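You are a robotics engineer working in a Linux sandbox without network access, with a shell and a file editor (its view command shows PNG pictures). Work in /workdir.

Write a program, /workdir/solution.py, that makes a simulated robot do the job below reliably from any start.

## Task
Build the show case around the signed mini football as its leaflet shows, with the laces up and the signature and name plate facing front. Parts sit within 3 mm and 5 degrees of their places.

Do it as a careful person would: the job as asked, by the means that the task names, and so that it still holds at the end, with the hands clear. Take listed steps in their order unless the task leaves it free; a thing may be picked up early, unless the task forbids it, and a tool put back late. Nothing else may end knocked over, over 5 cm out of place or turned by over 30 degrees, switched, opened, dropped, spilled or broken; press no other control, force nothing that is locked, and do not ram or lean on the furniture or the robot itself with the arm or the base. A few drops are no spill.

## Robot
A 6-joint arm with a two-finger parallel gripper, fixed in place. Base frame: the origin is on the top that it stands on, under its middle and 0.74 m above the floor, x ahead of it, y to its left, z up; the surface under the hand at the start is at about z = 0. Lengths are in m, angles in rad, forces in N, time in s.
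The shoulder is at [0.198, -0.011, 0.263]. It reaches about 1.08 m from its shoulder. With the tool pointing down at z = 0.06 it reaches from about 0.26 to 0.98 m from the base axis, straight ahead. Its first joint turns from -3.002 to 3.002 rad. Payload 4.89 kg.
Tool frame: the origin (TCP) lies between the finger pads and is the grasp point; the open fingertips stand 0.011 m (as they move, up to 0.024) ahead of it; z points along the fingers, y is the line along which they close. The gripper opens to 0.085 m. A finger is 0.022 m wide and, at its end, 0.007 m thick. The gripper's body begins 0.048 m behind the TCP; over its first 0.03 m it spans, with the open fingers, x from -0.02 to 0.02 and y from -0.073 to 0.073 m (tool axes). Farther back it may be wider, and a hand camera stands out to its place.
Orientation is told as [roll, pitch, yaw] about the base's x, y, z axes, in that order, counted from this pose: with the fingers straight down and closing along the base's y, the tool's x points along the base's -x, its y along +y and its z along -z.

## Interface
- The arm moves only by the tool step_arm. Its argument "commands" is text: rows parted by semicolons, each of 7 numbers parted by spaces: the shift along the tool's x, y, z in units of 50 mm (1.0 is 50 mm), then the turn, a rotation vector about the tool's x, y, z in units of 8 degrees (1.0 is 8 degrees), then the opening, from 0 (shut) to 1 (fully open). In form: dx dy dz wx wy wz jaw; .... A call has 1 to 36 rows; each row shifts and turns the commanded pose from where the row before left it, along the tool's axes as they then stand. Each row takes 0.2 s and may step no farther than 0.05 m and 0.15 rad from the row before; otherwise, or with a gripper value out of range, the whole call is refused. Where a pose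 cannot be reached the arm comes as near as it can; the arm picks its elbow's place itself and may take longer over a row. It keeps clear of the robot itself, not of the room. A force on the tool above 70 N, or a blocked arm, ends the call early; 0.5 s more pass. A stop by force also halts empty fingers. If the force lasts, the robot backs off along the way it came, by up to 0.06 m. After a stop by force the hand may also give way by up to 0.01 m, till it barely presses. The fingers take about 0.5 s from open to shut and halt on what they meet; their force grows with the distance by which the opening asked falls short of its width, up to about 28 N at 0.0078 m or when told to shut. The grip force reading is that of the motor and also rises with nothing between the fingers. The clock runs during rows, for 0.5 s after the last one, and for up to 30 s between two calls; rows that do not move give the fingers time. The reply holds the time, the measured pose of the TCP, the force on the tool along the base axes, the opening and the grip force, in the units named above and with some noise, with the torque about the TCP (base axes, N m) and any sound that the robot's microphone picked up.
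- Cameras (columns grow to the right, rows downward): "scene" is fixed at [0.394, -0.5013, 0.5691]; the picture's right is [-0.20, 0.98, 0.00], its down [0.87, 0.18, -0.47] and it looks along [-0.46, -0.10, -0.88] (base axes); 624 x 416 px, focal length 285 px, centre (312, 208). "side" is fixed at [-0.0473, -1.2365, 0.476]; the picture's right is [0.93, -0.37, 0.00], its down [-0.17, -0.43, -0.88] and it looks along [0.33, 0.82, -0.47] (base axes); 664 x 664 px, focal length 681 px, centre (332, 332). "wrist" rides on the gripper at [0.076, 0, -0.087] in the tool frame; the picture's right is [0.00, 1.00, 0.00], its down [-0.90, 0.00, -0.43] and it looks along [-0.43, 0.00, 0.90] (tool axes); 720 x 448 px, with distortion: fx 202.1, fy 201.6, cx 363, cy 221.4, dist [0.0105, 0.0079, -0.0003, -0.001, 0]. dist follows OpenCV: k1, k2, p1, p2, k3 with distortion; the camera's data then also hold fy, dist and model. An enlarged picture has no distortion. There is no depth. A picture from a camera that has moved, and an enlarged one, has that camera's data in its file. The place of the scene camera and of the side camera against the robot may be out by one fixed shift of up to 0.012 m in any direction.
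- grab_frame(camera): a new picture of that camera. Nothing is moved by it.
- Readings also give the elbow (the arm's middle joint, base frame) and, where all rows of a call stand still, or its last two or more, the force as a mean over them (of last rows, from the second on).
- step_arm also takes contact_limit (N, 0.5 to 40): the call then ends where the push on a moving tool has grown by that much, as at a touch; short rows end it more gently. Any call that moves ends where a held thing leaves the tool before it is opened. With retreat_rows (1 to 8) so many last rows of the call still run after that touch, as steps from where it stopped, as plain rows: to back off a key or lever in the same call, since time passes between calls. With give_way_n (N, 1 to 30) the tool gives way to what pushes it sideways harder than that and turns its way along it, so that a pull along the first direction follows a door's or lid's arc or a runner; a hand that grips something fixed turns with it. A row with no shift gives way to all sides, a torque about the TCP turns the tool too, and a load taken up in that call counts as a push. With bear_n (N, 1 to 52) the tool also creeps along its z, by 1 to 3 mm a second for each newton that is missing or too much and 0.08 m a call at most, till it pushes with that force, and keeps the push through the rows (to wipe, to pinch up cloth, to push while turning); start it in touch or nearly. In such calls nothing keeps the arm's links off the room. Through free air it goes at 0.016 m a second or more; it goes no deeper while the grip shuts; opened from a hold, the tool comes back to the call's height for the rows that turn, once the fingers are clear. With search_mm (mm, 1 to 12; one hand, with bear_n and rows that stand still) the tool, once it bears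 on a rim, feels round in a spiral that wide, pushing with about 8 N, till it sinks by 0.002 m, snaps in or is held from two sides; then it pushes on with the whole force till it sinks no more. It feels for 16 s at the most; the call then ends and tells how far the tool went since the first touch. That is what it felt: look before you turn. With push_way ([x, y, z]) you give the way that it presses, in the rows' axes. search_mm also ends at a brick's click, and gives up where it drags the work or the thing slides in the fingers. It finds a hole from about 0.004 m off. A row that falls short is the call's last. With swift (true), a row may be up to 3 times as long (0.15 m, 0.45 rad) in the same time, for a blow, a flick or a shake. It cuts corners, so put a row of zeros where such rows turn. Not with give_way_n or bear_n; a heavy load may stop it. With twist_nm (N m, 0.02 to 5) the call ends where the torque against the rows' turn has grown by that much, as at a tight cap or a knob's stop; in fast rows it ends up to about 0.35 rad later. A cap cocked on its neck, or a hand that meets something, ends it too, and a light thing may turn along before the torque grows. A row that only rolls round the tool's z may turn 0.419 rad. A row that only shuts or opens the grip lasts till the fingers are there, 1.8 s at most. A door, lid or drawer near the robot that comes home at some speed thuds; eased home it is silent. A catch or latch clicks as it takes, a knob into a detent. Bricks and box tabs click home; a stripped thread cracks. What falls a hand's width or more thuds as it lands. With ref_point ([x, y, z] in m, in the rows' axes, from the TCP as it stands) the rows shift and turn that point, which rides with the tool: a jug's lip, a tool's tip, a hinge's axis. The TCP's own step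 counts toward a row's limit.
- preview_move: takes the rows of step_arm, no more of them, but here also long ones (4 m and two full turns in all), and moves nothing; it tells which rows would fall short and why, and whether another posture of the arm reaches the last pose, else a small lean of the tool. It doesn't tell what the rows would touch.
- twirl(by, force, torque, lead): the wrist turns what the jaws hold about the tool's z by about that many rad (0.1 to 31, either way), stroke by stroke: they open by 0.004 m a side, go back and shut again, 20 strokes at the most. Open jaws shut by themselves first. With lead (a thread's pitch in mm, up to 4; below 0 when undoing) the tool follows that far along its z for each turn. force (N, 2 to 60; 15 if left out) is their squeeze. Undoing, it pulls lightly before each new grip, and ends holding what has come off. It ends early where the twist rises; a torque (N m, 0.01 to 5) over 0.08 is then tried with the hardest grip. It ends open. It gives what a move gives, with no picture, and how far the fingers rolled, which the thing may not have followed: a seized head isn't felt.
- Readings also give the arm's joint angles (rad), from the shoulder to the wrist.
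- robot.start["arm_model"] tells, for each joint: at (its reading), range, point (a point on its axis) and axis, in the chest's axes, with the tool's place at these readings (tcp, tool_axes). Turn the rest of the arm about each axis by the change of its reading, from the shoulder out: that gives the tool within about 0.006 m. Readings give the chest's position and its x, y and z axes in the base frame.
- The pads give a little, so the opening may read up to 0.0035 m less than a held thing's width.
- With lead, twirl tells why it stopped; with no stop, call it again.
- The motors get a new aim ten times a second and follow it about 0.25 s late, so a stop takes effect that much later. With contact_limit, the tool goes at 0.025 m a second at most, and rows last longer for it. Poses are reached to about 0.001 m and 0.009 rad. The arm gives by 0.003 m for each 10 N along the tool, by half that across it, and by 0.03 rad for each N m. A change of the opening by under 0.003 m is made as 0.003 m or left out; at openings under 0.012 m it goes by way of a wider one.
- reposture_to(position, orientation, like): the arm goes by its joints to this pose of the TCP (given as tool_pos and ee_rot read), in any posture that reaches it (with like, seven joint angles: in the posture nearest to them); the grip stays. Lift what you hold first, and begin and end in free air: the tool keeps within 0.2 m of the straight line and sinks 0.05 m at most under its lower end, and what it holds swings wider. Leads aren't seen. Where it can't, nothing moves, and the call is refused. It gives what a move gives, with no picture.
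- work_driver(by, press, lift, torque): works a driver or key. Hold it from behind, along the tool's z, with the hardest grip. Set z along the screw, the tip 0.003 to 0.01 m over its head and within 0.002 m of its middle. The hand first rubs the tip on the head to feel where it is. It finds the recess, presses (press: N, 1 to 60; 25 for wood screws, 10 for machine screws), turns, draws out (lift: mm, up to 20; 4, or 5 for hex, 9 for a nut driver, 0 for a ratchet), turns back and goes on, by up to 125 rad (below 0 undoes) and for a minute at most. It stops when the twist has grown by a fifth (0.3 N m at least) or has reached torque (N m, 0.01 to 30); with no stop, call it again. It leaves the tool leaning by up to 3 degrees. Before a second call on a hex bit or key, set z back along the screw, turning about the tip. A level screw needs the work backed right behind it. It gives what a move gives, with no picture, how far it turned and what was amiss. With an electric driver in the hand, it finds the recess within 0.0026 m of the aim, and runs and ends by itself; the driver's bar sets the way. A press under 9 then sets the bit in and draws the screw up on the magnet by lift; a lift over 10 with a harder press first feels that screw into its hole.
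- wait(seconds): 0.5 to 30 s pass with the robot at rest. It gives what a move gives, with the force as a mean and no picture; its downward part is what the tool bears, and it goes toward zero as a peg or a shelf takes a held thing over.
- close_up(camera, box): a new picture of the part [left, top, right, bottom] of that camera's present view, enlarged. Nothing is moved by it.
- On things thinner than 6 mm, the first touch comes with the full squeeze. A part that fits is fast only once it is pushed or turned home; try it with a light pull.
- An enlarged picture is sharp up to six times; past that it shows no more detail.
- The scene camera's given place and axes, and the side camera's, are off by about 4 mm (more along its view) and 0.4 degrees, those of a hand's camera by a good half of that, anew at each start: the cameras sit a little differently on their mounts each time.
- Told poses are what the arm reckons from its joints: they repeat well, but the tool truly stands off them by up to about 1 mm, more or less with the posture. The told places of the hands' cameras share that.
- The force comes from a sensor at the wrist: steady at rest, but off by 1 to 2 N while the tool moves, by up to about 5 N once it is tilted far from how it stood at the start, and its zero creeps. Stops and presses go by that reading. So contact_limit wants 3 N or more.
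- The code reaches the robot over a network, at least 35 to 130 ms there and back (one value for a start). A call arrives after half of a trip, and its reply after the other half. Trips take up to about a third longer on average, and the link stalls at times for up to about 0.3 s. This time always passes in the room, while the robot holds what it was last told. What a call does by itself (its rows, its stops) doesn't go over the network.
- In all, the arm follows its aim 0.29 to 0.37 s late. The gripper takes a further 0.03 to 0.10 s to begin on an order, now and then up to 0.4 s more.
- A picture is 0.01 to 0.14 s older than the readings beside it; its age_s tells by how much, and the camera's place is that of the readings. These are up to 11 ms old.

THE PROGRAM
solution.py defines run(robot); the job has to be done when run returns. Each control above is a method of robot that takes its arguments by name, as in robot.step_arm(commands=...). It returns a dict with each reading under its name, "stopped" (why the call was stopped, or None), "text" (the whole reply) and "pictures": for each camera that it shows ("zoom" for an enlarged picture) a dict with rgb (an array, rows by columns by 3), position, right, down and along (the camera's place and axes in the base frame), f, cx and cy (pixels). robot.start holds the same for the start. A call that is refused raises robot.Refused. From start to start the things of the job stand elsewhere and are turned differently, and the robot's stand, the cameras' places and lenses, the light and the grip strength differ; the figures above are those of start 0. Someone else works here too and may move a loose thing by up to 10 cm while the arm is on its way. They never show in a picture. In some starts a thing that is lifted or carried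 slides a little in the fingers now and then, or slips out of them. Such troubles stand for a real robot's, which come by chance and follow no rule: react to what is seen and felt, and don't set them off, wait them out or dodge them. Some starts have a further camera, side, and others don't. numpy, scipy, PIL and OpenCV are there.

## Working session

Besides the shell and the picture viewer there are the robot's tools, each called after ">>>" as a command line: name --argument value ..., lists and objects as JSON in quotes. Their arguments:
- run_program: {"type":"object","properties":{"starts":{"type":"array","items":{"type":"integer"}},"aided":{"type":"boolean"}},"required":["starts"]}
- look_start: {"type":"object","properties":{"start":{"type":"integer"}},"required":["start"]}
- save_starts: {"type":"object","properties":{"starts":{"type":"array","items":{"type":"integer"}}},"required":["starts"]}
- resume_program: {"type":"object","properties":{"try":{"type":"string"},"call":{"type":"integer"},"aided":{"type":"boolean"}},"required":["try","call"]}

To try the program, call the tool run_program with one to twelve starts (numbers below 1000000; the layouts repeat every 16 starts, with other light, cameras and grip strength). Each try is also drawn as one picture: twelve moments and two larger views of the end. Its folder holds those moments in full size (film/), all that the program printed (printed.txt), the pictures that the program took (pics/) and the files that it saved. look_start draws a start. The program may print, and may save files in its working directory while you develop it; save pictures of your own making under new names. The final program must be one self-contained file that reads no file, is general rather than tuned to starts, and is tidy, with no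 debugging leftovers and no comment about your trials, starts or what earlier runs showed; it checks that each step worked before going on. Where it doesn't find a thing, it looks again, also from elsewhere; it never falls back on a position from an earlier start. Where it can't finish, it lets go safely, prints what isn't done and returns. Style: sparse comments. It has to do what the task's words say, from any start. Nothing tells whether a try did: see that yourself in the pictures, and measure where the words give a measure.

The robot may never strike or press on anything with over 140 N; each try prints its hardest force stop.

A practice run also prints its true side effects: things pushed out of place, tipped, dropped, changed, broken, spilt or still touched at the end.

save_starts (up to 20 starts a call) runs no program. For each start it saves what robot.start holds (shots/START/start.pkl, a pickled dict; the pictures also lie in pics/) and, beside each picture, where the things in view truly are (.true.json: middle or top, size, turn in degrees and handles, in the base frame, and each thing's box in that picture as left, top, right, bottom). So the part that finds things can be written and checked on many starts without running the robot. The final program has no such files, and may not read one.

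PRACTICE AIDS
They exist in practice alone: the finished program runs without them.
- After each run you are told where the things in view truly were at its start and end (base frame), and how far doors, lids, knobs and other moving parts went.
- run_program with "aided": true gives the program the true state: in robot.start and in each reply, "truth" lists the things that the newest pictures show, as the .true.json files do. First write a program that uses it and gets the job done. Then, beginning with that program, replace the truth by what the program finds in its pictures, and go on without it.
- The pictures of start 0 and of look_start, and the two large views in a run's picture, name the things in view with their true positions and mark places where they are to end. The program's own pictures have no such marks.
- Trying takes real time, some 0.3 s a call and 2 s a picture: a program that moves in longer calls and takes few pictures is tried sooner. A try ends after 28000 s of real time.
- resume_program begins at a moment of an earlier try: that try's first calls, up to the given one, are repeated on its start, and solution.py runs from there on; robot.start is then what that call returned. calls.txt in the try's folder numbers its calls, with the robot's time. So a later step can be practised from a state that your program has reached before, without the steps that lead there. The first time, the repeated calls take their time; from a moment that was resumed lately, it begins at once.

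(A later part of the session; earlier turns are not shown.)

View /workdir/pics/m.png

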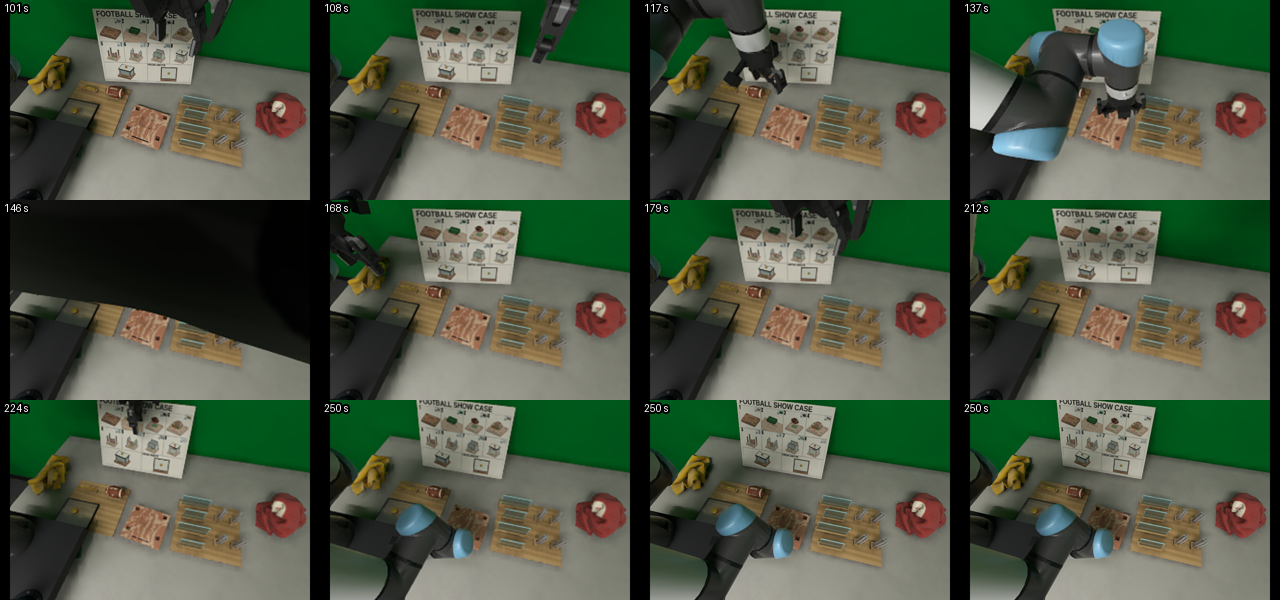

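```bash
cd /workdir && wc -l src/*.py && cat mk.sh && cat src/a_geo.py src/b_shapes.py
```

```text
  138 src/a_geo.py
  170 src/b_shapes.py
  180 src/c_fit.py
  176 src/d_arm.py
   96 src/e_eyes.py
  112 src/f_find.py
  490 src/g_job.py
 1362 total
#!/bin/bash
# mk.sh [extra files]: builds solution.py
cd /workdir && cat src/[a-z]_*.py "$@" > solution.py && python3 -c "import solution" && wc -l solution.py
"""Builds the football show case in the order of its leaflet.

Every part is found by its colour, then measured by fitting its edges in enlarged pictures of
the hand camera. Held parts are measured again over their places, felt in, and checked afterwards.
"""
import contextlib
import copy
import itertools
import math

import cv2
import numpy as np
from scipy.ndimage import gaussian_filter1d
from scipy.optimize import least_squares
from scipy.spatial.transform import Rotation

MM = 1e-3
X, Y, Z = np.eye(3)


class Trouble(Exception):
    """A step did not work."""


class NoViewpoint(Trouble):
    pass


class NoGrip(Trouble):
    pass


class BaseMoved(Trouble):
    pass


# ---------------------------------------------------------------- poses (4 x 4 matrices)

def pose(at=(0, 0, 0), turn=(0, 0, 0)):
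    T = np.eye(4)
    T[:3, :3] = Rotation.from_rotvec(turn).as_matrix()
    T[:3, 3] = at
    return T


def flat(x, y, z, yaw=0.0):
    return pose((x, y, z), yaw * Z)


def inv(T):
    return np.linalg.inv(T)


def apply(T, points):
    return np.asarray(points) @ T[:3, :3].T + T[:3, 3]


def shifted(T, by):
    return pose(by) @ T


def turn_of(T):
    return Rotation.from_matrix(T[:3, :3]).as_rotvec()


def gap(A, B):
    """Distance and angle between two poses."""
    D = inv(A) @ B
    return np.linalg.norm(D[:3, 3]), np.linalg.norm(turn_of(D))


def yaw_of(T):
    return math.atan2(T[1, 0] - T[0, 1], T[0, 0] + T[1, 1])


def wrap(angle):
    return (angle + math.pi) % math.tau - math.pi


def unit(v):
    return v / (np.linalg.norm(v, axis=-1, keepdims=True) + 1e-12)


def dot(a, b):
    return (a * b).sum(-1)


def ramp(v, low, high):
    return np.clip((v - low) / (high - low), 0, 1)


def signs(n):
    return np.array(list(itertools.product((-1.0, 1.0), repeat=n)))


def box(centre, half):
    """A box given in millimetres, as (pose, half sizes)."""
    return pose(np.array(centre) * MM), np.array(half) * MM


def moved(T, boxes):
    return [(T @ B, half) for B, half in boxes]


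def corners(boxes):
    return np.vstack([apply(B, signs(3) * half) for B, half in boxes])


def inside(points, boxes, margin=0.0):
    hit = np.zeros(len(points), bool)
    for B, half in boxes:
        hit |= (np.abs(apply(inv(B), points)) < half + margin).all(1)
    return hit


def hidden(points, eye, boxes):
    """Which points a box hides from the eye."""
    hit = np.zeros(len(points), bool)
    for B, half in boxes:
        local = inv(B)
        p = apply(local, points)
        ray = apply(local, eye) - p + 1e-12
        a, b = (-half - p) / ray, (half - p) / ray
        enter, leave = np.minimum(a, b).max(1), np.maximum(a, b).min(1)
        hit |= (enter < leave) & (leave > 0) & (enter < 1)
    return hit


def clearance(first, second):
    """A lower bound on the distance between two sets of boxes; below zero they overlap."""
    least = math.inf
    for (A, a), (B, b) in itertools.product(first, second):
        apart = B[:3, 3] - A[:3, 3]
        if np.linalg.norm(apart) - np.linalg.norm(a) - np.linalg.norm(b) < least:
            u, v = A[:3, :3].T, B[:3, :3].T
            axes = unit(np.vstack([u, v, np.cross(u[:, None], v).reshape(9, 3) + 1e-6 * Z]))
            least = min(least, (np.abs(axes @ apart) - np.abs(axes @ u.T) @ a - np.abs(axes @ v.T) @ b).max())
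    return least


# ---------------------------------------------------------------- colours (of white-balanced pixels)

def hues(rgb):
    r, g, b = np.moveaxis(rgb + 6.0, -1, 0)
    return np.log(r / g), np.log(b / g), (r + g + b) / 3


def salmon(rgb):
    red, blue, light = hues(rgb)
    return ramp(red, .06, .12) * ramp(red, .48, .4) * ramp(blue + .5 * red, -.19, -.11) * ramp(light, 30, 45)


def wood(rgb):
    red, blue, light = hues(rgb)
    return ramp(red, .02, .08) * ramp(blue + .5 * red, -.11, -.17) * ramp(blue, -.58, -.48) * ramp(light, 30, 45)


def green(rgb):
    red, blue, light = hues(rgb)
    return ramp(red, -.42, -.6) * ramp(blue, -.2, -.35) * ramp(light, 18, 30)


def leather(rgb):
    red, blue, light = hues(rgb)
    return ramp(red - blue, .54, .66) * ramp(red, .18, .28) * ramp(blue, -.08, -.16)


def gold(rgb):
    red, blue, light = hues(rgb)
    return ramp(blue, -.48, -.62) * ramp(red, -.02, .08) * ramp(red, .42, .32) * ramp(light, 12, 20)


def metal(rgb):
    red, blue, light = hues(rgb)
    return np.maximum(ramp(np.abs(red + .04), .2, .14) * ramp(blue, -.3, -.2), ramp(light, 40, 28))


def cyan(rgb):
    red, blue, light = hues(rgb)
    return ramp(red, -.04, -.12) * ramp(blue - red, 0, .12) * ramp(light, 25, 40)


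def black(rgb):
    red, blue, light = hues(rgb)
    return ramp(light, 75, 50) * ramp(np.hypot(red, blue), .6, .4)


# ---------------------------------------------------------------- the parts

HALF_TURN = [np.eye(4), pose(turn=math.pi * Z)]
QUARTER_TURNS = [pose(turn=k * math.pi / 2 * Z) for k in range(4)]
ON_END = [pose(turn=side * math.pi / 2 * Y) for side in (-1, 1)]


class Shape:
    """A part made of boxes with rounded edges, less some cut-out boxes; the origin is its middle.

    `levels` are the heights of its middle and of its plainest cross-sections before it is taken,
    `grips` are (turn about z, width, height of the fingertips, depth between the pads), all in millimetres;
    the hand takes them `off_middle`, at one of the `leans` (degrees). `holder` is the box that it first stands in,
    `turns` are the ways round that it may be built in, `wobble` is how far it may be tilted about x and y,
    and `proof` is the share of its outline that a close look must find.
    """

    def __init__(self, name, colour, levels, boxes, cuts=(), bulk=None, bevel=0.7, piece=3.0,
                 grips=(), off_middle=0, leans=(0, 12, -12, 24, -24, 36, -36),
                 holder=(), turns=HALF_TURN, wobble=(.02, .003), proof=0.65, shiny=False):
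        self.name, self.colour, self.shiny, self.bevel = name, colour, shiny, bevel * MM
        self.rest, *self.levels = np.array(levels) * MM
        self.grips, self.off_middle, self.leans = grips, off_middle * MM, np.radians(leans)
        self.holder, self.turns, self.wobble, self.proof = list(holder), turns, wobble, proof
        self.opaque, self.bulk, self.kind = boxes, bulk or boxes, self
        self.half = np.abs(corners(self.bulk)).max(0)
        pieces = []
        for (B, half), axis, side in itertools.product([*boxes, *cuts], range(3), signs(2)):
            along, u, v = np.roll(np.eye(3), -axis, 0)
            length = 2 * half[axis] - 2 * self.bevel - 0.6 * MM
            if length < 1.2 * MM:
                continue
            n = math.ceil(length / piece / MM)
            steps = ((np.arange(n) + .5) / n - .5) * length
            points = B[:3, 3] + half * (side[0] * u + side[1] * v) + steps[:, None] * along
            around = [points + 0.1 * MM * (a * u + b * v) for a, b in signs(2)]
            solid = np.array([inside(q, boxes) & ~inside(q, cuts) for q in around])
            for k in np.flatnonzero(solid.sum(0) == 1):
                a, b = signs(2)[solid[:, k].argmax()]
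                pieces.append([points[k], along * length / n / 2, -a * u, -b * v])
        self.pieces = np.array(pieces)

    def guise(self, kind, support):
        """This shape as a part of the given kind that has got out of place and rests at the given height."""
        other = copy.copy(self)
        other.kind, other.rest = kind, support * MM + self.half[2]
        other.levels = [other.rest + self.half[2]]
        return other

    def outline(self, eye):
        """Pieces of the edges in sight: middles, half lengths, normals, and which are creases, not outline."""
        points, along, n1, n2 = np.moveaxis(self.pieces, 1, 0)
        sight = unit(eye - points)
        out = unit(np.cross(along, sight))
        out *= np.sign(dot(out, n1 + n2))[:, None]
        facing = np.sort([dot(n1, sight), dot(n2, sight)], axis=0)
        crease = facing[0] > 0.12
        normal = np.where(crease[:, None], unit(n1 + n2), out)
        keep = (facing[1] > 0) & ~hidden(points + 0.3 * MM * normal, eye, self.opaque) & (crease | (facing[0] < 0))
        return (points + self.bevel * (normal - n1 - n2))[keep], along[keep], out[keep], crease[keep]

    def flank(self, x, z):
        """Points of the front where writing would be, for x and z from -1 to 1."""
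        return np.stack(np.broadcast_arrays(.85 * x, -1.0, .3 + .5 * z), -1) * self.half


class Ball(Shape):
    @staticmethod
    def radius(x):
        return 26.7 * MM * (1 - (x / (47.5 * MM)) ** 2) ** 0.77

    def outline(self, eye):
        x = np.tile(np.linspace(-45, 45, 31) * MM, 2)
        r = self.radius(x)
        slope = (self.radius(x + 1e-5) - r) / 1e-5
        reach = (r + slope * (eye[0] - x)) / math.hypot(eye[1], eye[2])
        angle = math.atan2(eye[2], eye[1]) + np.repeat([-1, 1], 31) * np.arccos(np.clip(reach, -1, 1))
        points = np.c_[x, r * np.cos(angle), r * np.sin(angle)]
        out = unit(np.c_[-slope, np.cos(angle), np.sin(angle)])
        keep = np.abs(reach) < 1
        return points[keep], (unit(np.cross(out, eye - points)) * MM)[keep], out[keep], ~keep[keep]

    def flank(self, x, z):
        radius, angle = self.radius(22 * MM * x), np.radians(30 + 22 * z)
        return np.stack([22 * MM * x, -radius * np.cos(angle), radius * np.sin(angle)], -1)


def pane(name, half):
    rim = [b for i in (-1, 1) for b in (box((i * (half - .5), 0, 0), (.5, 1.5, 37)), box((0, 0, i * 36.5), (half, 1.5, .5)))]
    return Shape(name, cyan, (46, 83), rim, bulk=[box((0, 0, 0), (half, 1.5, 37))],
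                 bevel=0.3, piece=4, grips=[(0, 3, 7, 30)], holder=[box((0, 0, -30), (half + 7, 8, 7))])


CASE_Y, POST_X, POST_Y, SLOT_Y = 9.8, 62.05, 45.05, -60.4
BOARD = Shape("board", wood, (4.5, 9), [box((0, 0, 0), (130, 115, 4.5))], piece=10)
BASE = Shape("base", salmon, (11, 20), [box((0, 0, 0), (80.15, 72.15, 11))],
             [box((i * POST_X, CASE_Y + j * POST_Y, 4), (7.85, 7.85, 7)) for i, j in signs(2)]
             + [box((0, CASE_Y, 9), (29.15, 21.4, 2)), box((0, SLOT_Y, 7), (35.6, 2.05, 4))],
             piece=4, turns=[np.eye(4)])
CRADLE = Shape("cradle", green, (13, 18), [box((0, 0, 0), (28.4, 21, 8))], [box((0, 0, 4), (24.4, 17, 4))],
               grips=[(0, 42, -1.5, 9.5), (90, 57, -1.5, 9.5)], wobble=(.2, .2))
BALL = Ball("football", leather, (35, 38),
            [box((0, 0, 0), half) for half in ((46, 8, 8), (33, 17, 17), (22, 26, 12), (22, 12, 26))],
            grips=[(0, 52, -12, 24)], holder=[box((0, 0, -22), (29, 22, 4))], turns=[np.eye(4)], proof=0.45)
PLATE = Shape("name plate", gold, (22, 32), [box((0, 0, 0), (35, 1.4, 13))], bevel=0.4,
              grips=[(0, 3, -2.5, 15.5)], holder=[box((0, 0, -9), (42, 8, 4))], turns=[np.eye(4)])
POST = Shape("post", metal, (53.5, 28, 50, 74, 96), [box((i * 4.8, j * 4.8, 0), (2.7, 2.7, 44.5)) for i, j in signs(2)]
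             + [box((0, 0, 0), (3.5, 3.5, 44.5))], bulk=[box((0, 0, 0), (7.5, 7.5, 44.5))],
             grips=[(0, 15, 12.5, 32), (90, 15, 12.5, 32)], holder=[box((0, 0, -37.5), (14, 14, 7))],
             turns=QUARTER_TURNS, wobble=(.01, .01), proof=0.8, shiny=True)
LYING_POST = Shape("lying post", metal, (7.5,), [box((0, i * 4.8, j * 4.8), (44.5, 2.7, 2.7)) for i, j in signs(2)]
                   + [box((0, 0, 0), (44.5, 3.5, 3.5))], bulk=[box((0, 0, 0), (44.5, 7.5, 7.5))],
                   grips=[(0, 15, -6, 12)], off_middle=18, leans=(45, 55),
                   turns=[Q @ E for Q in QUARTER_TURNS for E in ON_END], wobble=(.05, .2), shiny=True)
SHORT_PANE, LONG_PANE = pane("short pane", 40.5), pane("long pane", 57.5)
LID = Shape("lid", black, (25, 19),
            [b for i in (-1, 1) for b in (box((i * 72.8, 0, -9.7), (1.5, 57.3, 6.3)),
                                             box((0, i * 55.8, -9.7), (74.3, 1.5, 6.3)))],
            bulk=[box((0, 0, -9.7), (74.3, 57.3, 6.3)), box((0, 0, 6), (11.5, 11.5, 10))], piece=5,
            grips=[(0, 23, -1, 17), (90, 23, -1, 17)], proof=0.5)
STRAYS = [CRADLE.guise(CRADLE, 0), *(LYING_POST.guise(POST, support) for support in (0, 9, 22))]
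```

```bash
cd /workdir && cat src/c_fit.py src/d_arm.py
```

```text
# ---------------------------------------------------------------- pictures and edge fitting

class View:
    """A picture without distortion; `cover` holds the boxes that may stand in front of things."""

    def __init__(self, picture, gains=1.0, mount=np.eye(4), cover=()):
        self.rgb = (picture["rgb"] * gains).astype(np.float32)
        self.f, self.centre = picture["f"], np.array([picture["cx"], picture["cy"]])
        self.told = np.eye(4)
        axes = np.c_[picture["right"], picture["down"], picture["along"]]
        self.told[:3, :3] = Rotation.from_matrix(axes).as_matrix()
        self.told[:3, 3] = picture["position"]
        self.frame, self.cover = self.told @ mount, list(cover)

    @property
    def eye(self):
        return self.frame[:3, 3]

    def behind(self, boxes):
        view = copy.copy(self)
        view.cover = self.cover + boxes
        return view

    def project(self, points):
        local = apply(inv(self.frame), points)
        return self.centre + self.f * local[..., :2] / np.maximum(local[..., 2:], 1e-3)

    def frames(self, points):
        uv = self.project(points)
        return ((uv > 3) & (uv < np.array(self.rgb.shape[1::-1]) - 4)).all(-1)

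    def shows(self, points):
        return self.frames(points) & ~hidden(points, self.eye, self.cover)

    def sample(self, uv, image=None):
        image = self.rgb if image is None else image
        grid = uv.reshape(len(uv), -1, 2).astype(np.float32)
        return cv2.remap(image, grid, None, cv2.INTER_LINEAR).reshape(*uv.shape[:-1], *image.shape[2:])


class Edges:
    """How strongly a view shows a part's edge, at steps across each piece of its expected outline."""

    STEPS = 24

    def __init__(self, shape, T, view, reach):
        points, along, out, crease = shape.outline(apply(inv(T), view.eye))
        points, along, out = apply(T, points), along @ T[:3, :3].T, out @ T[:3, :3].T
        keep = view.shows(points + along) & view.shows(points - along) & view.shows(points + 0.7 * MM * out)
        self.points, along, self.out, self.crease = points[keep], along[keep], out[keep], crease[keep]
        self.view, self.count = view, int(keep.sum())
        if not self.count:
            return
        uv = view.project(self.points)
        lengthwise = view.project(self.points + along) - uv
        across = (view.project(self.points + 1e-4 * self.out) - uv) / 1e-4
        way = unit(lengthwise)
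        across -= way * dot(across, way)[:, None]
        pixel = 1 / np.median(np.linalg.norm(across, axis=1))
        self.step = (reach + 3 * pixel) / self.STEPS
        self.offsets = np.arange(-self.STEPS, self.STEPS + 1) * self.step
        grid = (uv[:, None, None] + self.offsets[:, None, None] * across[:, None, None]
                + np.linspace(-.9, .9, 7)[:, None] * lengthwise[:, None, None])
        colours = view.sample(grid).mean(2)
        blur = max(0.6 * pixel / self.step, 0.7)
        slope = np.linalg.norm(gaussian_filter1d(colours, blur, axis=1, order=1, mode="nearest"), axis=2)
        self.contrast = slope * max(1.5 * blur, pixel / self.step) * 2.5
        like, aside = shape.colour(colours), round(max(1.8 * pixel / self.step, 1))
        inner, outer = (like.take(np.arange(len(self.offsets)) + k, axis=1, mode="clip") for k in (-aside, aside))
        likely = np.where(self.crease[:, None], np.maximum(inner, outer), inner * (1 - 0.4 * outer))
        trust = 0.7 + 0.2 * likely if shape.shiny else 0.2 + 0.8 * likely
        self.strength = trust * self.contrast / (self.contrast + 5 + 0.25 * colours.mean(2))
        self.pixel = pixel
        self.length = np.clip(np.linalg.norm(lengthwise, axis=1) * pixel / MM, 0.1, 1)
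        self.weight = self.length * (1 - 0.6 * self.crease)

    def jacobian(self, frame):
        """Outward shift of each piece for small shifts and turns in the given frame."""
        points, out = apply(inv(frame), self.points), self.out @ frame[:3, :3]
        return np.c_[out, np.cross(points, out)]

    def peaks(self, spread):
        """Offset and strength of the likeliest edge across each piece."""
        c = self.contrast
        top = (c[:, 1:-1] >= c[:, :-2]) & (c[:, 1:-1] > c[:, 2:])
        odds = self.strength[:, 1:-1] ** 2 * top * np.exp(-0.5 * (self.offsets[1:-1] / spread) ** 2)
        rows, k = np.arange(self.count), odds.argmax(1) + 1
        a, b, d = c[rows, k - 1], c[rows, k], c[rows, k + 1]
        fine = np.clip(0.5 * (a - d) / np.minimum(a - 2 * b + d, -1e-6), -.5, .5)
        return self.offsets[k] + fine * self.step, self.strength[rows, k] * (odds.max(1) > 0)


FINE, ROUGH = (2, 1.2, 0.7, 0.6), (3, 2, 1.5, 1.3)


def nudged(T, frame, by):
    return frame @ pose(by[:3], by[3:]) @ inv(frame) @ T


def looks_at(shape, views, offset=np.eye(4)):
    """What a fit goes by: shapes, each with its offset from the fitted pose and a view of it."""
    return [(shape, offset, view) for view in views]


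def sighted(looks, T, reach):
    return [e for e in (Edges(shape, T @ offset, view, reach) for shape, offset, view in looks) if e.count]


def sweep(looks, T, frame, spans, prior):
    """The best pose on a grid over the given spans of the frame's six freedoms."""
    ends = apply(inv(frame) @ T, signs(3) * looks[0][0].half)
    size = np.r_[1, 1, 1, [np.linalg.norm(np.cross(ends, axis), axis=1).max() for axis in (X, Y, Z)]]
    reach = float(np.linalg.norm(spans * size))
    seen = sighted(looks, T, reach)
    if not seen:
        return T
    jacobians = [e.jacobian(frame) for e in seen]
    lever = np.percentile(np.abs(np.vstack(jacobians)), 90, axis=0)
    counts = np.minimum(np.ceil(spans * lever / max(0.5 * MM, reach / 20)), 12).astype(int)
    grid = np.array(list(itertools.product(*(np.linspace(-s, s, 2 * n + 1) if n else [0.0]
                                             for s, n in zip(spans, counts)))), np.float32)
    # Pieces that alone tell of a freedom count for more.
    scaled = np.vstack([J * spans * e.weight[:, None] ** 0.5 for e, J in zip(seen, jacobians)])
    spread = np.linalg.inv(scaled.T @ scaled + (2 * MM) ** 2 * np.eye(6))
    score = np.zeros(len(grid))
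    for e, J in zip(seen, jacobians):
        weight = e.weight * np.minimum(dot(J * spans @ spread, J * spans) + 0.3 / len(scaled), 0.3)
        strength = gaussian_filter1d(e.strength * weight[:, None], 0.6, axis=1)
        for row, j in zip(strength, J / e.step):
            score += row[np.clip(np.rint(grid @ j).astype(int) + e.STEPS, 0, 2 * e.STEPS)]
    score *= np.exp(-0.02 * ((grid / prior) ** 2).sum(1))
    return nudged(T, frame, grid[score.argmax()].astype(float))


def robust_step(J, offsets, weights, prior, drift, scale):
    """Least squares step that plays down outliers and is drawn back to the prior."""
    step = np.zeros(J.shape[1])
    for _ in range(6):
        w = weights / (1 + ((offsets - J @ step) / scale) ** 2) ** 2 / (0.3 * MM) ** 2
        normal = J.T @ (J * w[:, None]) + np.diag(prior ** -2.0)
        step = np.linalg.solve(normal, J.T @ (w * offsets) - drift / prior ** 2)
    return step


def fit(looks, T, prior, spans=None, frame=None, reaches=FINE):
    """Fits a part's pose to its edges. Gives the pose and the share of its outline that was found."""
    frame, prior, start = T if frame is None else frame, np.array(prior), T
    if spans is not None and looks:
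        T = sweep(looks, T, frame, np.array(spans), prior)
    share = 0.0
    for reach in np.array(reaches) * MM:
        seen = sighted(looks, T, reach)
        if sum(e.count for e in seen) < 8:
            return T, 0.0
        pixel = np.mean([e.pixel for e in seen])
        offsets, strength = np.hstack([e.peaks(max(0.6 * reach, pixel)) for e in seen])
        J, weight = np.vstack([e.jacobian(frame) for e in seen]), np.hstack([e.weight for e in seen])
        drift = inv(frame) @ T @ inv(start) @ frame
        step = robust_step(J, offsets, strength * weight, prior, np.r_[drift[:3, 3], turn_of(drift)],
                           max(0.6 * reach, pixel))
        T = nudged(T, frame, step)
        found = np.abs(offsets - J @ step) < max(0.6 * reach, 0.8 * pixel)
        share = np.average(found * ramp(strength, 0.1, 0.28), weights=weight * np.hstack([1.01 - e.crease for e in seen]))
    return T, float(share)


def level_share(looks, T):
    """The share found of those edges that tell a part's height."""
    found, weights = [np.zeros(1)], [np.full(1, 1e-3)]
    for e in sighted(looks, T, 0.7 * MM):
        offsets, strength = e.peaks(max(0.4 * MM, e.pixel))
        found.append((np.abs(offsets) < max(0.5 * MM, e.pixel)) * ramp(strength, 0.1, 0.28))
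        weights.append(e.length * e.out[:, 2] ** 2 + 1e-3)
    return np.average(np.hstack(found), weights=np.hstack(weights))


def best_of(fits):
    return max(fits, key=lambda result: result[1])


# ---------------------------------------------------------------- the arm

DOWN = np.diag([-1.0, 1.0, -1.0, 1.0])
SHOULDER = np.array([0.06, 0.0, 0.263])
FULL_OPENING = 0.085
TRAVEL_Z = 0.21
STAND = [box((-100, 0, 84), (255, 215, 19))]


def fingertip(width):
    """How far the fingertips stand ahead of the TCP."""
    return math.sqrt(0.0575 ** 2 - (width / 2 - 0.0057) ** 2) - 0.033


def fingers(width):
    tip, inner = fingertip(width) / MM, width / 2 / MM
    steps = ((0, 6, 11, 9), (6, 14, 11, 14), (14, 26, 12, 21), (26, 45, 14, 32), (45, 72, 20, 45))
    steps = [(low, high, broad, min(thick, 73 - inner)) for low, high, broad, thick in steps]
    return [box((0, side * (inner + thick / 2), tip - (low + high) / 2), (broad, thick / 2, (high - low) / 2))
            for side in (-1, 1) for low, high, broad, thick in steps]


PALM = [box((0, side * 39, -63), (20, 34, 15)) for side in (-1, 1)]
WRIST = [box((0, 0, -88), (22, 62, 10)), box((0, 0, -150), (41, 41, 52)),
         box((-45, 0, -100), (15, 20, 20)), box((78, 0, -98), (24, 24, 24))]


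def joints(T):
    """The first and the last joint's angles at a tool pose, and how far the arm is from folding up."""
    wrist = T[:3, 3] - 0.2421 * T[:3, 2] - SHOULDER
    radius = math.hypot(wrist[0], wrist[1])
    pan = math.atan2(wrist[1], wrist[0]) - math.asin(min(1, 0.1333 / radius))
    ahead = np.array([math.cos(pan), math.sin(pan), 0])
    link = unit(np.cross(np.cross(Z, ahead), T[:3, 2]))
    roll = math.atan2(T[:3, 2] @ np.cross(link, T[:3, 0]), link @ T[:3, 0])
    wrist = wrist + 0.0997 * link
    return pan, roll, min(math.hypot(wrist @ ahead, wrist[2]) - 0.155, radius - 0.2)


def within_limits(T):
    pan, roll, room = joints(T)
    return abs(roll) < 3.0 and room > 0


def swing(A, B):
    """The turn about the vertical from one tool pose to another that keeps the last joint in its range."""
    (pan_a, roll_a, _), (pan_b, roll_b, _) = joints(A), joints(B)
    return wrap(pan_b - pan_a) - (roll_b - roll_a)


def line(A, B, step, turn):
    """Poses from A to B, at most a step and a turn apart."""
    about = swing(A, B)
    rest = turn_of(inv(A) @ pose(turn=-about * Z) @ B)
    way = B[:3, 3] - A[:3, 3]
    n = max(1, math.ceil(max(np.linalg.norm(way) / step, (abs(about) + np.linalg.norm(rest)) / turn)))
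    poses = []
    for s in np.arange(1, n + 1) / n:
        T = pose(turn=s * about * Z) @ A @ pose(turn=s * rest)
        T[:3, 3] = A[:3, 3] + s * way
        poses.append(T)
    return poses


def route(A, B):
    """Waypoints from A to B over everything on the table; the hand turns and climbs only well away from the robot."""
    ends, height = [], max(TRAVEL_Z, A[2, 3], B[2, 3])
    for T in (A, B):
        up = shifted(T, max(0.0, TRAVEL_Z - T[2, 3]) * Z)
        out = (up[:3, 3] - SHOULDER) * (1, 1, 0)
        away = shifted(up, max(0.0, 0.36 - np.linalg.norm(out)) * unit(out))
        away[0, 3] = max(away[0, 3], 0.12)
        ends.append([up, away, shifted(away, (height - away[2, 3]) * Z)])
    if gap(A, B)[1] < 0.05 and gap(A, B)[0] < 0.15:
        return [shifted(T, (height - T[2, 3]) * Z) for T in (A, B)] + [B]
    return [*ends[0], *ends[1][::-1], B]


class Arm:
    def __init__(self, robot):
        self.robot, self.jaw = robot, 1.0
        self.dice = np.random.default_rng(0)
        self.read(robot.start)

    def read(self, reply):
        self.pose = pose(reply["tool_pos"], Rotation.from_euler("xyz", reply["ee_rot"]).as_rotvec()) @ DOWN
        self.force, self.width = np.array(reply["ft_force"]), reply["grip_width"]

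    def rows(self, waypoints, step, turn):
        rows, here = [], self.pose
        for goal in waypoints:
            if max(gap(here, goal)) > 1e-5:
                for T in line(here, goal, step, turn):
                    move = inv(here) @ T
                    rows.append([*move[:3, 3] / 0.05, *turn_of(move) / math.radians(8), self.jaw])
                    here = T
        return rows

    @staticmethod
    def text(rows):
        return "; ".join(" ".join(f"{v:.5f}" for v in row) for row in rows)

    def can_follow(self, waypoints):
        rows = self.rows(waypoints, 0.5, 0.8)
        try:
            return not rows or "every row is in reach" in self.robot.preview_move(commands=self.text(rows))["text"]
        except self.robot.Refused:
            return False

    def follow(self, waypoints, step=0.04, rest=1, **limits):
        """Moves through the waypoints and gives the reason if the arm was stopped."""
        rows = self.rows(waypoints, step, 0.14) + [[0] * 6 + [self.jaw]] * rest
        for k in range(0, len(rows), 36):
            reply = self.robot.step_arm(commands=self.text(rows[k:k + 36]), **limits)
            self.read(reply)
            if reply["stopped"]:
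                return reply["stopped"]
        return None

    def go(self, *waypoints, step=0.04):
        stopped = self.follow(waypoints, step, rest=2)
        if stopped or gap(self.pose, waypoints[-1])[0] > 6 * MM:
            raise Trouble(f"the arm did not get there ({stopped or 'out of reach'})")

    def travel(self, goal):
        self.go(*route(self.pose, goal))

    def come_forward(self):
        """Swings the arm on its first joint until it is well clear of the camera mast behind it."""
        turn = pose(SHOULDER) @ pose(turn=math.copysign(0.1, -self.pose[1, 3]) * Z) @ pose(-SHOULDER)
        waypoints = [self.pose]
        while waypoints[-1][0, 3] < 0.12:
            waypoints.append(turn @ waypoints[-1])
        if len(waypoints) > 1 and self.can_follow(waypoints):
            self.go(*waypoints)

    def grip(self, width):
        self.jaw = float(np.clip(width / FULL_OPENING, 0, 1))
        self.follow([], rest=3)

    def settle(self, goal, points, tolerance):
        """Comes to the goal again and again until the given tool points are right, seen from above.

        The motors take no change under about a millimetre, so each approach ends a little differently.
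        Tells whether the hand stayed free.
        """
        wanted, unloaded, turns, shifts = apply(goal, points), self.force, 0, 0
        for attempt in range(24):
            off = (apply(self.pose, points) - wanted) * (1, 1, 0)
            tilt = turn_of(goal @ inv(self.pose))
            slack = 1 + attempt / 16
            if np.linalg.norm(off, axis=1).max() < tolerance * slack and np.linalg.norm(tilt) < 6e-3:
                break
            aim, kick = self.pose.copy(), np.zeros(3)
            if np.linalg.norm(tilt) > 16 * tolerance * slack:
                turns, shifts = turns + 1, 0
                aim[:3, :3] = pose(turn=tilt / min(turns, 2))[:3, :3] @ aim[:3, :3]
                kick = 0.02 * unit(self.dice.normal(size=3))
            shifts += 1
            aim = shifted(aim, (wanted - apply(aim, points)).mean(0) / min(shifts, 2))
            away = 2.5 * MM * unit(self.dice.normal(size=3) * (1, 1, 0)) + 1.5 * MM * Z
            if self.follow([shifted(aim @ pose(turn=kick), away), aim]) or np.linalg.norm(self.force - unloaded) > 2.5:
                return False
        return True

    def feel_down(self, height, limit):
        """Goes down to a height in short steps; tells whether something bore the hand up on the way."""
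        unloaded = self.force[2]
        for _ in range(math.ceil((self.pose[2, 3] - height) / (0.8 * MM))):
            if self.follow([shifted(self.pose, -1.3 * MM * Z)], rest=0) or self.force[2] - unloaded > limit:
                return True
            if self.pose[2, 3] < height:
                break
        return False
```

```bash
cd /workdir && cat src/e_eyes.py src/f_find.py
```

```text
# ---------------------------------------------------------------- the hand camera

VIEW_Z, LOW_VIEW_Z = 0.39, 0.3


class Camera:
    def __init__(self, robot, arm):
        self.robot, self.arm = robot, arm
        picture = robot.start["pictures"]["wrist"]
        self.size = np.array(picture["rgb"].shape[1::-1])
        self.focal = np.array([picture["f"], picture.get("fy", picture["f"])])
        self.centre = np.array([picture["cx"], picture["cy"]])
        self.distortion = picture.get("dist", [0, 0])[:2]
        self.on_tool = inv(arm.pose) @ View(picture).told
        self.mount, self.gains = np.eye(4), np.ones(3)

    def pixels(self, T, points):
        local = apply(inv(T @ self.on_tool), points)
        ray = local[:, :2] / np.maximum(local[:, 2:], 0.02)
        square = np.minimum(dot(ray, ray), 5)[:, None]
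        return self.centre + self.focal * ray * (1 + self.distortion[0] * square + self.distortion[1] * square ** 2)

    def would_show(self, T, points):
        uv = self.pixels(T, points)
        blocked = hidden(points, (T @ self.on_tool)[:3, 3], moved(T, fingers(self.arm.width) + PALM) + STAND)
        return ((uv > 4) & (uv < self.size - 4)).all(1) & ~blocked

    def shoot(self, points):
        """An enlarged picture of the given points."""
        uv = self.pixels(self.arm.pose, points)
        low, high = np.clip(uv.min(0) - 4, 0, self.size), np.clip(uv.max(0) + 4, 0, self.size)
        half = self.size / 2 * np.clip(((high - low) / self.size).max(), 1 / 6, 1)
        middle = np.clip((low + high) / 2, half, self.size - half)
        reply = self.robot.close_up(camera="wrist", box=[int(v) for v in (*middle - half, *middle + half)])
        hand = moved(self.arm.pose, fingers(self.arm.width + 3 * MM) + PALM)
        shaded = hidden(points, points + Z, STAND).mean() > 0.6
        return View(reply["pictures"]["zoom"], self.gains * (3 if shaded else 1), self.mount, hand + STAND)

    def look_from(self, eye, points, facing=None):
        """Takes the camera to about the given place, turned as little as may be, and shoots the points."""
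        options = []
        outward = unit((eye - SHOULDER) * (1, 1, 0))
        for turn, out in itertools.product(np.radians(np.arange(0, 360, 15)), (0, 0.04, 0.08, 0.14, 0.2)):
            T = pose(turn=(yaw_of(self.arm.pose @ DOWN) + turn) * Z) @ DOWN
            T = shifted(T, eye + out * outward - (T @ self.on_tool)[:3, 3])
            if within_limits(T):
                turned = abs(swing(self.arm.pose, T)) if facing is None else 4 * abs(wrap(yaw_of(T @ DOWN) - facing))
                options.append((turned + 30 * out - 40 * self.would_show(T, points).mean(), T))
        for _, T in sorted(options, key=lambda option: option[0])[:20]:
            waypoints = route(self.arm.pose, T)
            if self.arm.can_follow(waypoints):
                self.arm.go(*waypoints)
                return self.shoot(points)
        raise NoViewpoint("no place to look from")

    def scan(self, middles, half):
        """Views down on squares of the table, as far as they can be had."""
        views = []
        for middle in middles:
            grid = np.array(list(itertools.product((-half, 0, half), (-half, 0, half), (0, 0.06))))
            with contextlib.suppress(NoViewpoint):
                views.append(self.look_from(np.r_[middle[:2], max(VIEW_Z, 1.9 * half)], np.r_[middle[:2], 0] + grid))
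        if not views:
            raise NoViewpoint("no place to look from")
        return views

    def balance(self, views):
        """Sets the colour gains so that the table, the commonest dull colour, is a middle grey."""
        colours = np.vstack([cv2.blur(view.rgb, (5, 5))[::4, ::4].reshape(-1, 3) for view in views])
        red, blue, light = hues(colours)
        tint, centre = np.c_[red, blue], np.zeros(2)
        for width in (0.3, 0.2, 0.12, 0.08):
            near = (np.linalg.norm(tint - centre, axis=1) < width) & (light > np.percentile(light, 35))
            if near.sum() < 50:
                return
            centre = np.median(tint[near], axis=0)
        change = 125 / np.median(colours[near], axis=0)
        self.gains = self.gains * change
        for view in views:
            view.rgb *= change

    def calibrate(self, T, poses, views):
        """Finds how the camera really sits from poses of one level thing; gives that thing's true pose."""
        noise = np.r_[[0.3 * MM] * 3, 0.0015, 0.0015, 0.0005]
        prior = np.r_[[3 * MM] * 3, [0.003] * 3, 1, 1, 1e-5, 0.002, 0.002, 1]

        def misfit(p):
            mount, thing = pose(p[:3], p[3:6]), T @ pose(p[6:9], p[9:])
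            errors = [inv(thing) @ view.told @ mount @ inv(view.frame) @ P for P, view in zip(poses, views)]
            return np.hstack([np.r_[E[:3, 3], turn_of(E)] / noise for E in errors] + [p / prior])

        p = least_squares(misfit, np.zeros(12), loss="soft_l1", f_scale=2, x_scale=MM).x
        self.mount = pose(p[:3], p[3:6])
        return T @ pose(p[6:9], p[9:])


# ---------------------------------------------------------------- finding parts

def overhead(view, points):
    """How well a view looks down on the points."""
    sharp = (view.f / view.eye[2]) ** 2 * unit(view.eye - points)[:, 2] ** 8
    return sharp * (view.frames(points) & ~hidden(points, view.eye, STAND))


def plan_view(views, images, xs, ys, levels, treat=lambda plan: plan):
    """An image for each view, laid on a level grid and blended over the levels and views."""
    total, weights = 0.0, 1e-9
    for (view, image), level in itertools.product(zip(views, images), levels):
        points = np.stack(np.meshgrid(xs, ys, [level]), -1).reshape(-1, 3)
        weight = overhead(view, points).reshape(len(ys), -1)
        total = total + weight * treat(view.sample(view.project(points).reshape(len(ys), -1, 2), image))
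        weights = weights + weight
    return total / weights


def lines_in(plan):
    """The strength of the line at each place, as a complex number that turns twice as far as the line."""
    slope = cv2.Sobel(plan, -1, 1, 0) + 1j * cv2.Sobel(plan, -1, 0, 1)
    square = (slope ** 2).sum(-1)
    return square / (np.abs(square) + 0.8)


def patch_mean(plan, weights):
    return cv2.filter2D(plan, -1, weights.reshape(math.isqrt(len(weights)), -1))


def colour_match(shape, colours, local, cell, band):
    """How well the part's colour fills its outline, seen from above, and stops there."""
    def contrast(within, without):
        return patch_mean(colours, within / within.sum() - without / without.sum())

    columns = [(B, half + Z) for B, half in shape.opaque]
    score = contrast(inside(local, columns), inside(local, columns, band + cell) & ~inside(local, columns, cell))
    if shape.half[0] > 10 * shape.half[1]:
        strip = np.abs(local[:, 1]) < shape.half[1]
        for beyond in (local[:, 0] - shape.half[0], -local[:, 0] - shape.half[0]):
            end = contrast(*(strip & (np.abs(beyond + side * 1.5 * band) < 1.3 * band) for side in (1, -1)))
            score = np.minimum(score, 0.3 * score + end)
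    return score


def line_match(shape, colours, lines, local, cell):
    """How well lines follow the edges of the part's top, which has its colour; the ground may have it too."""
    points, along = np.moveaxis(shape.pieces[shape.pieces[:, 0, 2] > shape.half[2] - 0.1 * MM, :2, :2], 1, 0)
    near = np.exp(-((local[:, None, :2] - points) ** 2 / (np.abs(along) + cell) ** 2).sum(-1))
    lengthwise = np.abs(along[:, 0]) > np.abs(along[:, 1])
    sides, ends = (sign * patch_mean(lines, near @ which / (near @ which).sum())
                   for sign, which in ((-1, lengthwise), (1, ~lengthwise)))
    top = inside(local, [(B, half + Z) for B, half in shape.opaque]) * near.sum(1)
    return (sides + 0.6 * ends) * patch_mean(colours, top / top.sum())


def candidates(shape, views, low, high, count):
    """Likely poses of a part within the area, by its colour or, for a stray one, by its edges."""
    cell = float(np.clip(shape.half[:2].min() / 12, 1.5 * MM, 5 * MM))
    xs, ys = (np.arange(a, b, cell) for a, b in zip(low, high))
    smooth = [cv2.GaussianBlur(view.rgb, (0, 0), 0.7) for view in views]
    colours = plan_view(views, [shape.colour(rgb).astype(np.float32) for rgb in smooth], xs, ys, shape.levels)
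    if shape in STRAYS:
        lines = plan_view(views, [np.log(rgb + 10) for rgb in smooth], xs, ys, shape.levels, lines_in)
    band, size = max(3 * cell, 5 * MM), np.linalg.norm(shape.half[:2])
    steps = np.arange(-math.ceil((size + 3 * band) / cell), math.ceil((size + 3 * band) / cell) + 1) * cell
    patch = np.stack(np.meshgrid(steps, steps, [0.0]), -1).reshape(-1, 3)

    period = math.pi / 2 if shape is POST else math.pi
    best, yaws = np.zeros_like(colours), np.zeros_like(colours)
    for yaw in np.linspace(0, period, math.ceil(period * size / cell / 1.5), endpoint=False):
        local = apply(pose(turn=-yaw * Z), patch)
        if shape in STRAYS:
            score = line_match(shape, colours, (lines * np.exp(-2j * yaw)).real.copy(), local, cell)
        else:
            score = colour_match(shape, colours, local, cell, band)
        yaws[score > best] = yaw
        best = np.maximum(best, score)

    found = []
    for _ in range(count):
        _, score, _, (i, j) = cv2.minMaxLoc(best)
        T = flat(xs[i], ys[j], shape.rest, yaws[j, i])
        if score > 0.15:
            found.append((score, T))
        taken = apply(T, np.c_[signs(2), np.zeros(4)] * np.maximum(shape.half, 15 * MM))[[0, 1, 3, 2], :2]
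        cv2.fillConvexPoly(best, np.rint((taken - low) / cell).astype(np.int32), 0)
    return found


def search(shape, views, low, high, count, best=3):
    """The likeliest poses of a part, checked against its edges in the best few views, the best first."""
    found = []
    for score, T in candidates(shape, views, low, high, count):
        ranked = sorted(views, key=lambda v: -overhead(v, apply(T, signs(3) * shape.half)).sum())
        turns = {BASE: (0, math.pi), POST: (-0.5, 0, 0.5)}.get(shape, [0])
        P, share = best_of(fit(looks_at(shape, ranked[:best]), T @ pose(turn=turn * Z), [.006, .006, .001, .02, .003, .3],
                               [.005, .005, 0, 0, 0, min(.3, .004 / shape.half[0])], reaches=ROUGH) for turn in turns)
        found.append((share * score, flat(*P[:2, 3], shape.rest, yaw_of(P))))
    return sorted(found, key=lambda item: -item[0])


def writing(shape, T, views):
    """How much fine pattern the part's front shows; None where no view sees that side."""
    for view in views:
        if apply(inv(T), view.eye)[1] < -0.08:
            patch = apply(T, shape.flank(*np.meshgrid(np.linspace(-1, 1, 120), np.linspace(-1, 1, 40))))
            shade = np.log(cv2.GaussianBlur(view.sample(view.project(patch))[..., 1], (0, 0), 0.7) + 10)
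            return np.abs(shade - cv2.blur(shade, (15, 15))).mean()
    return None
```

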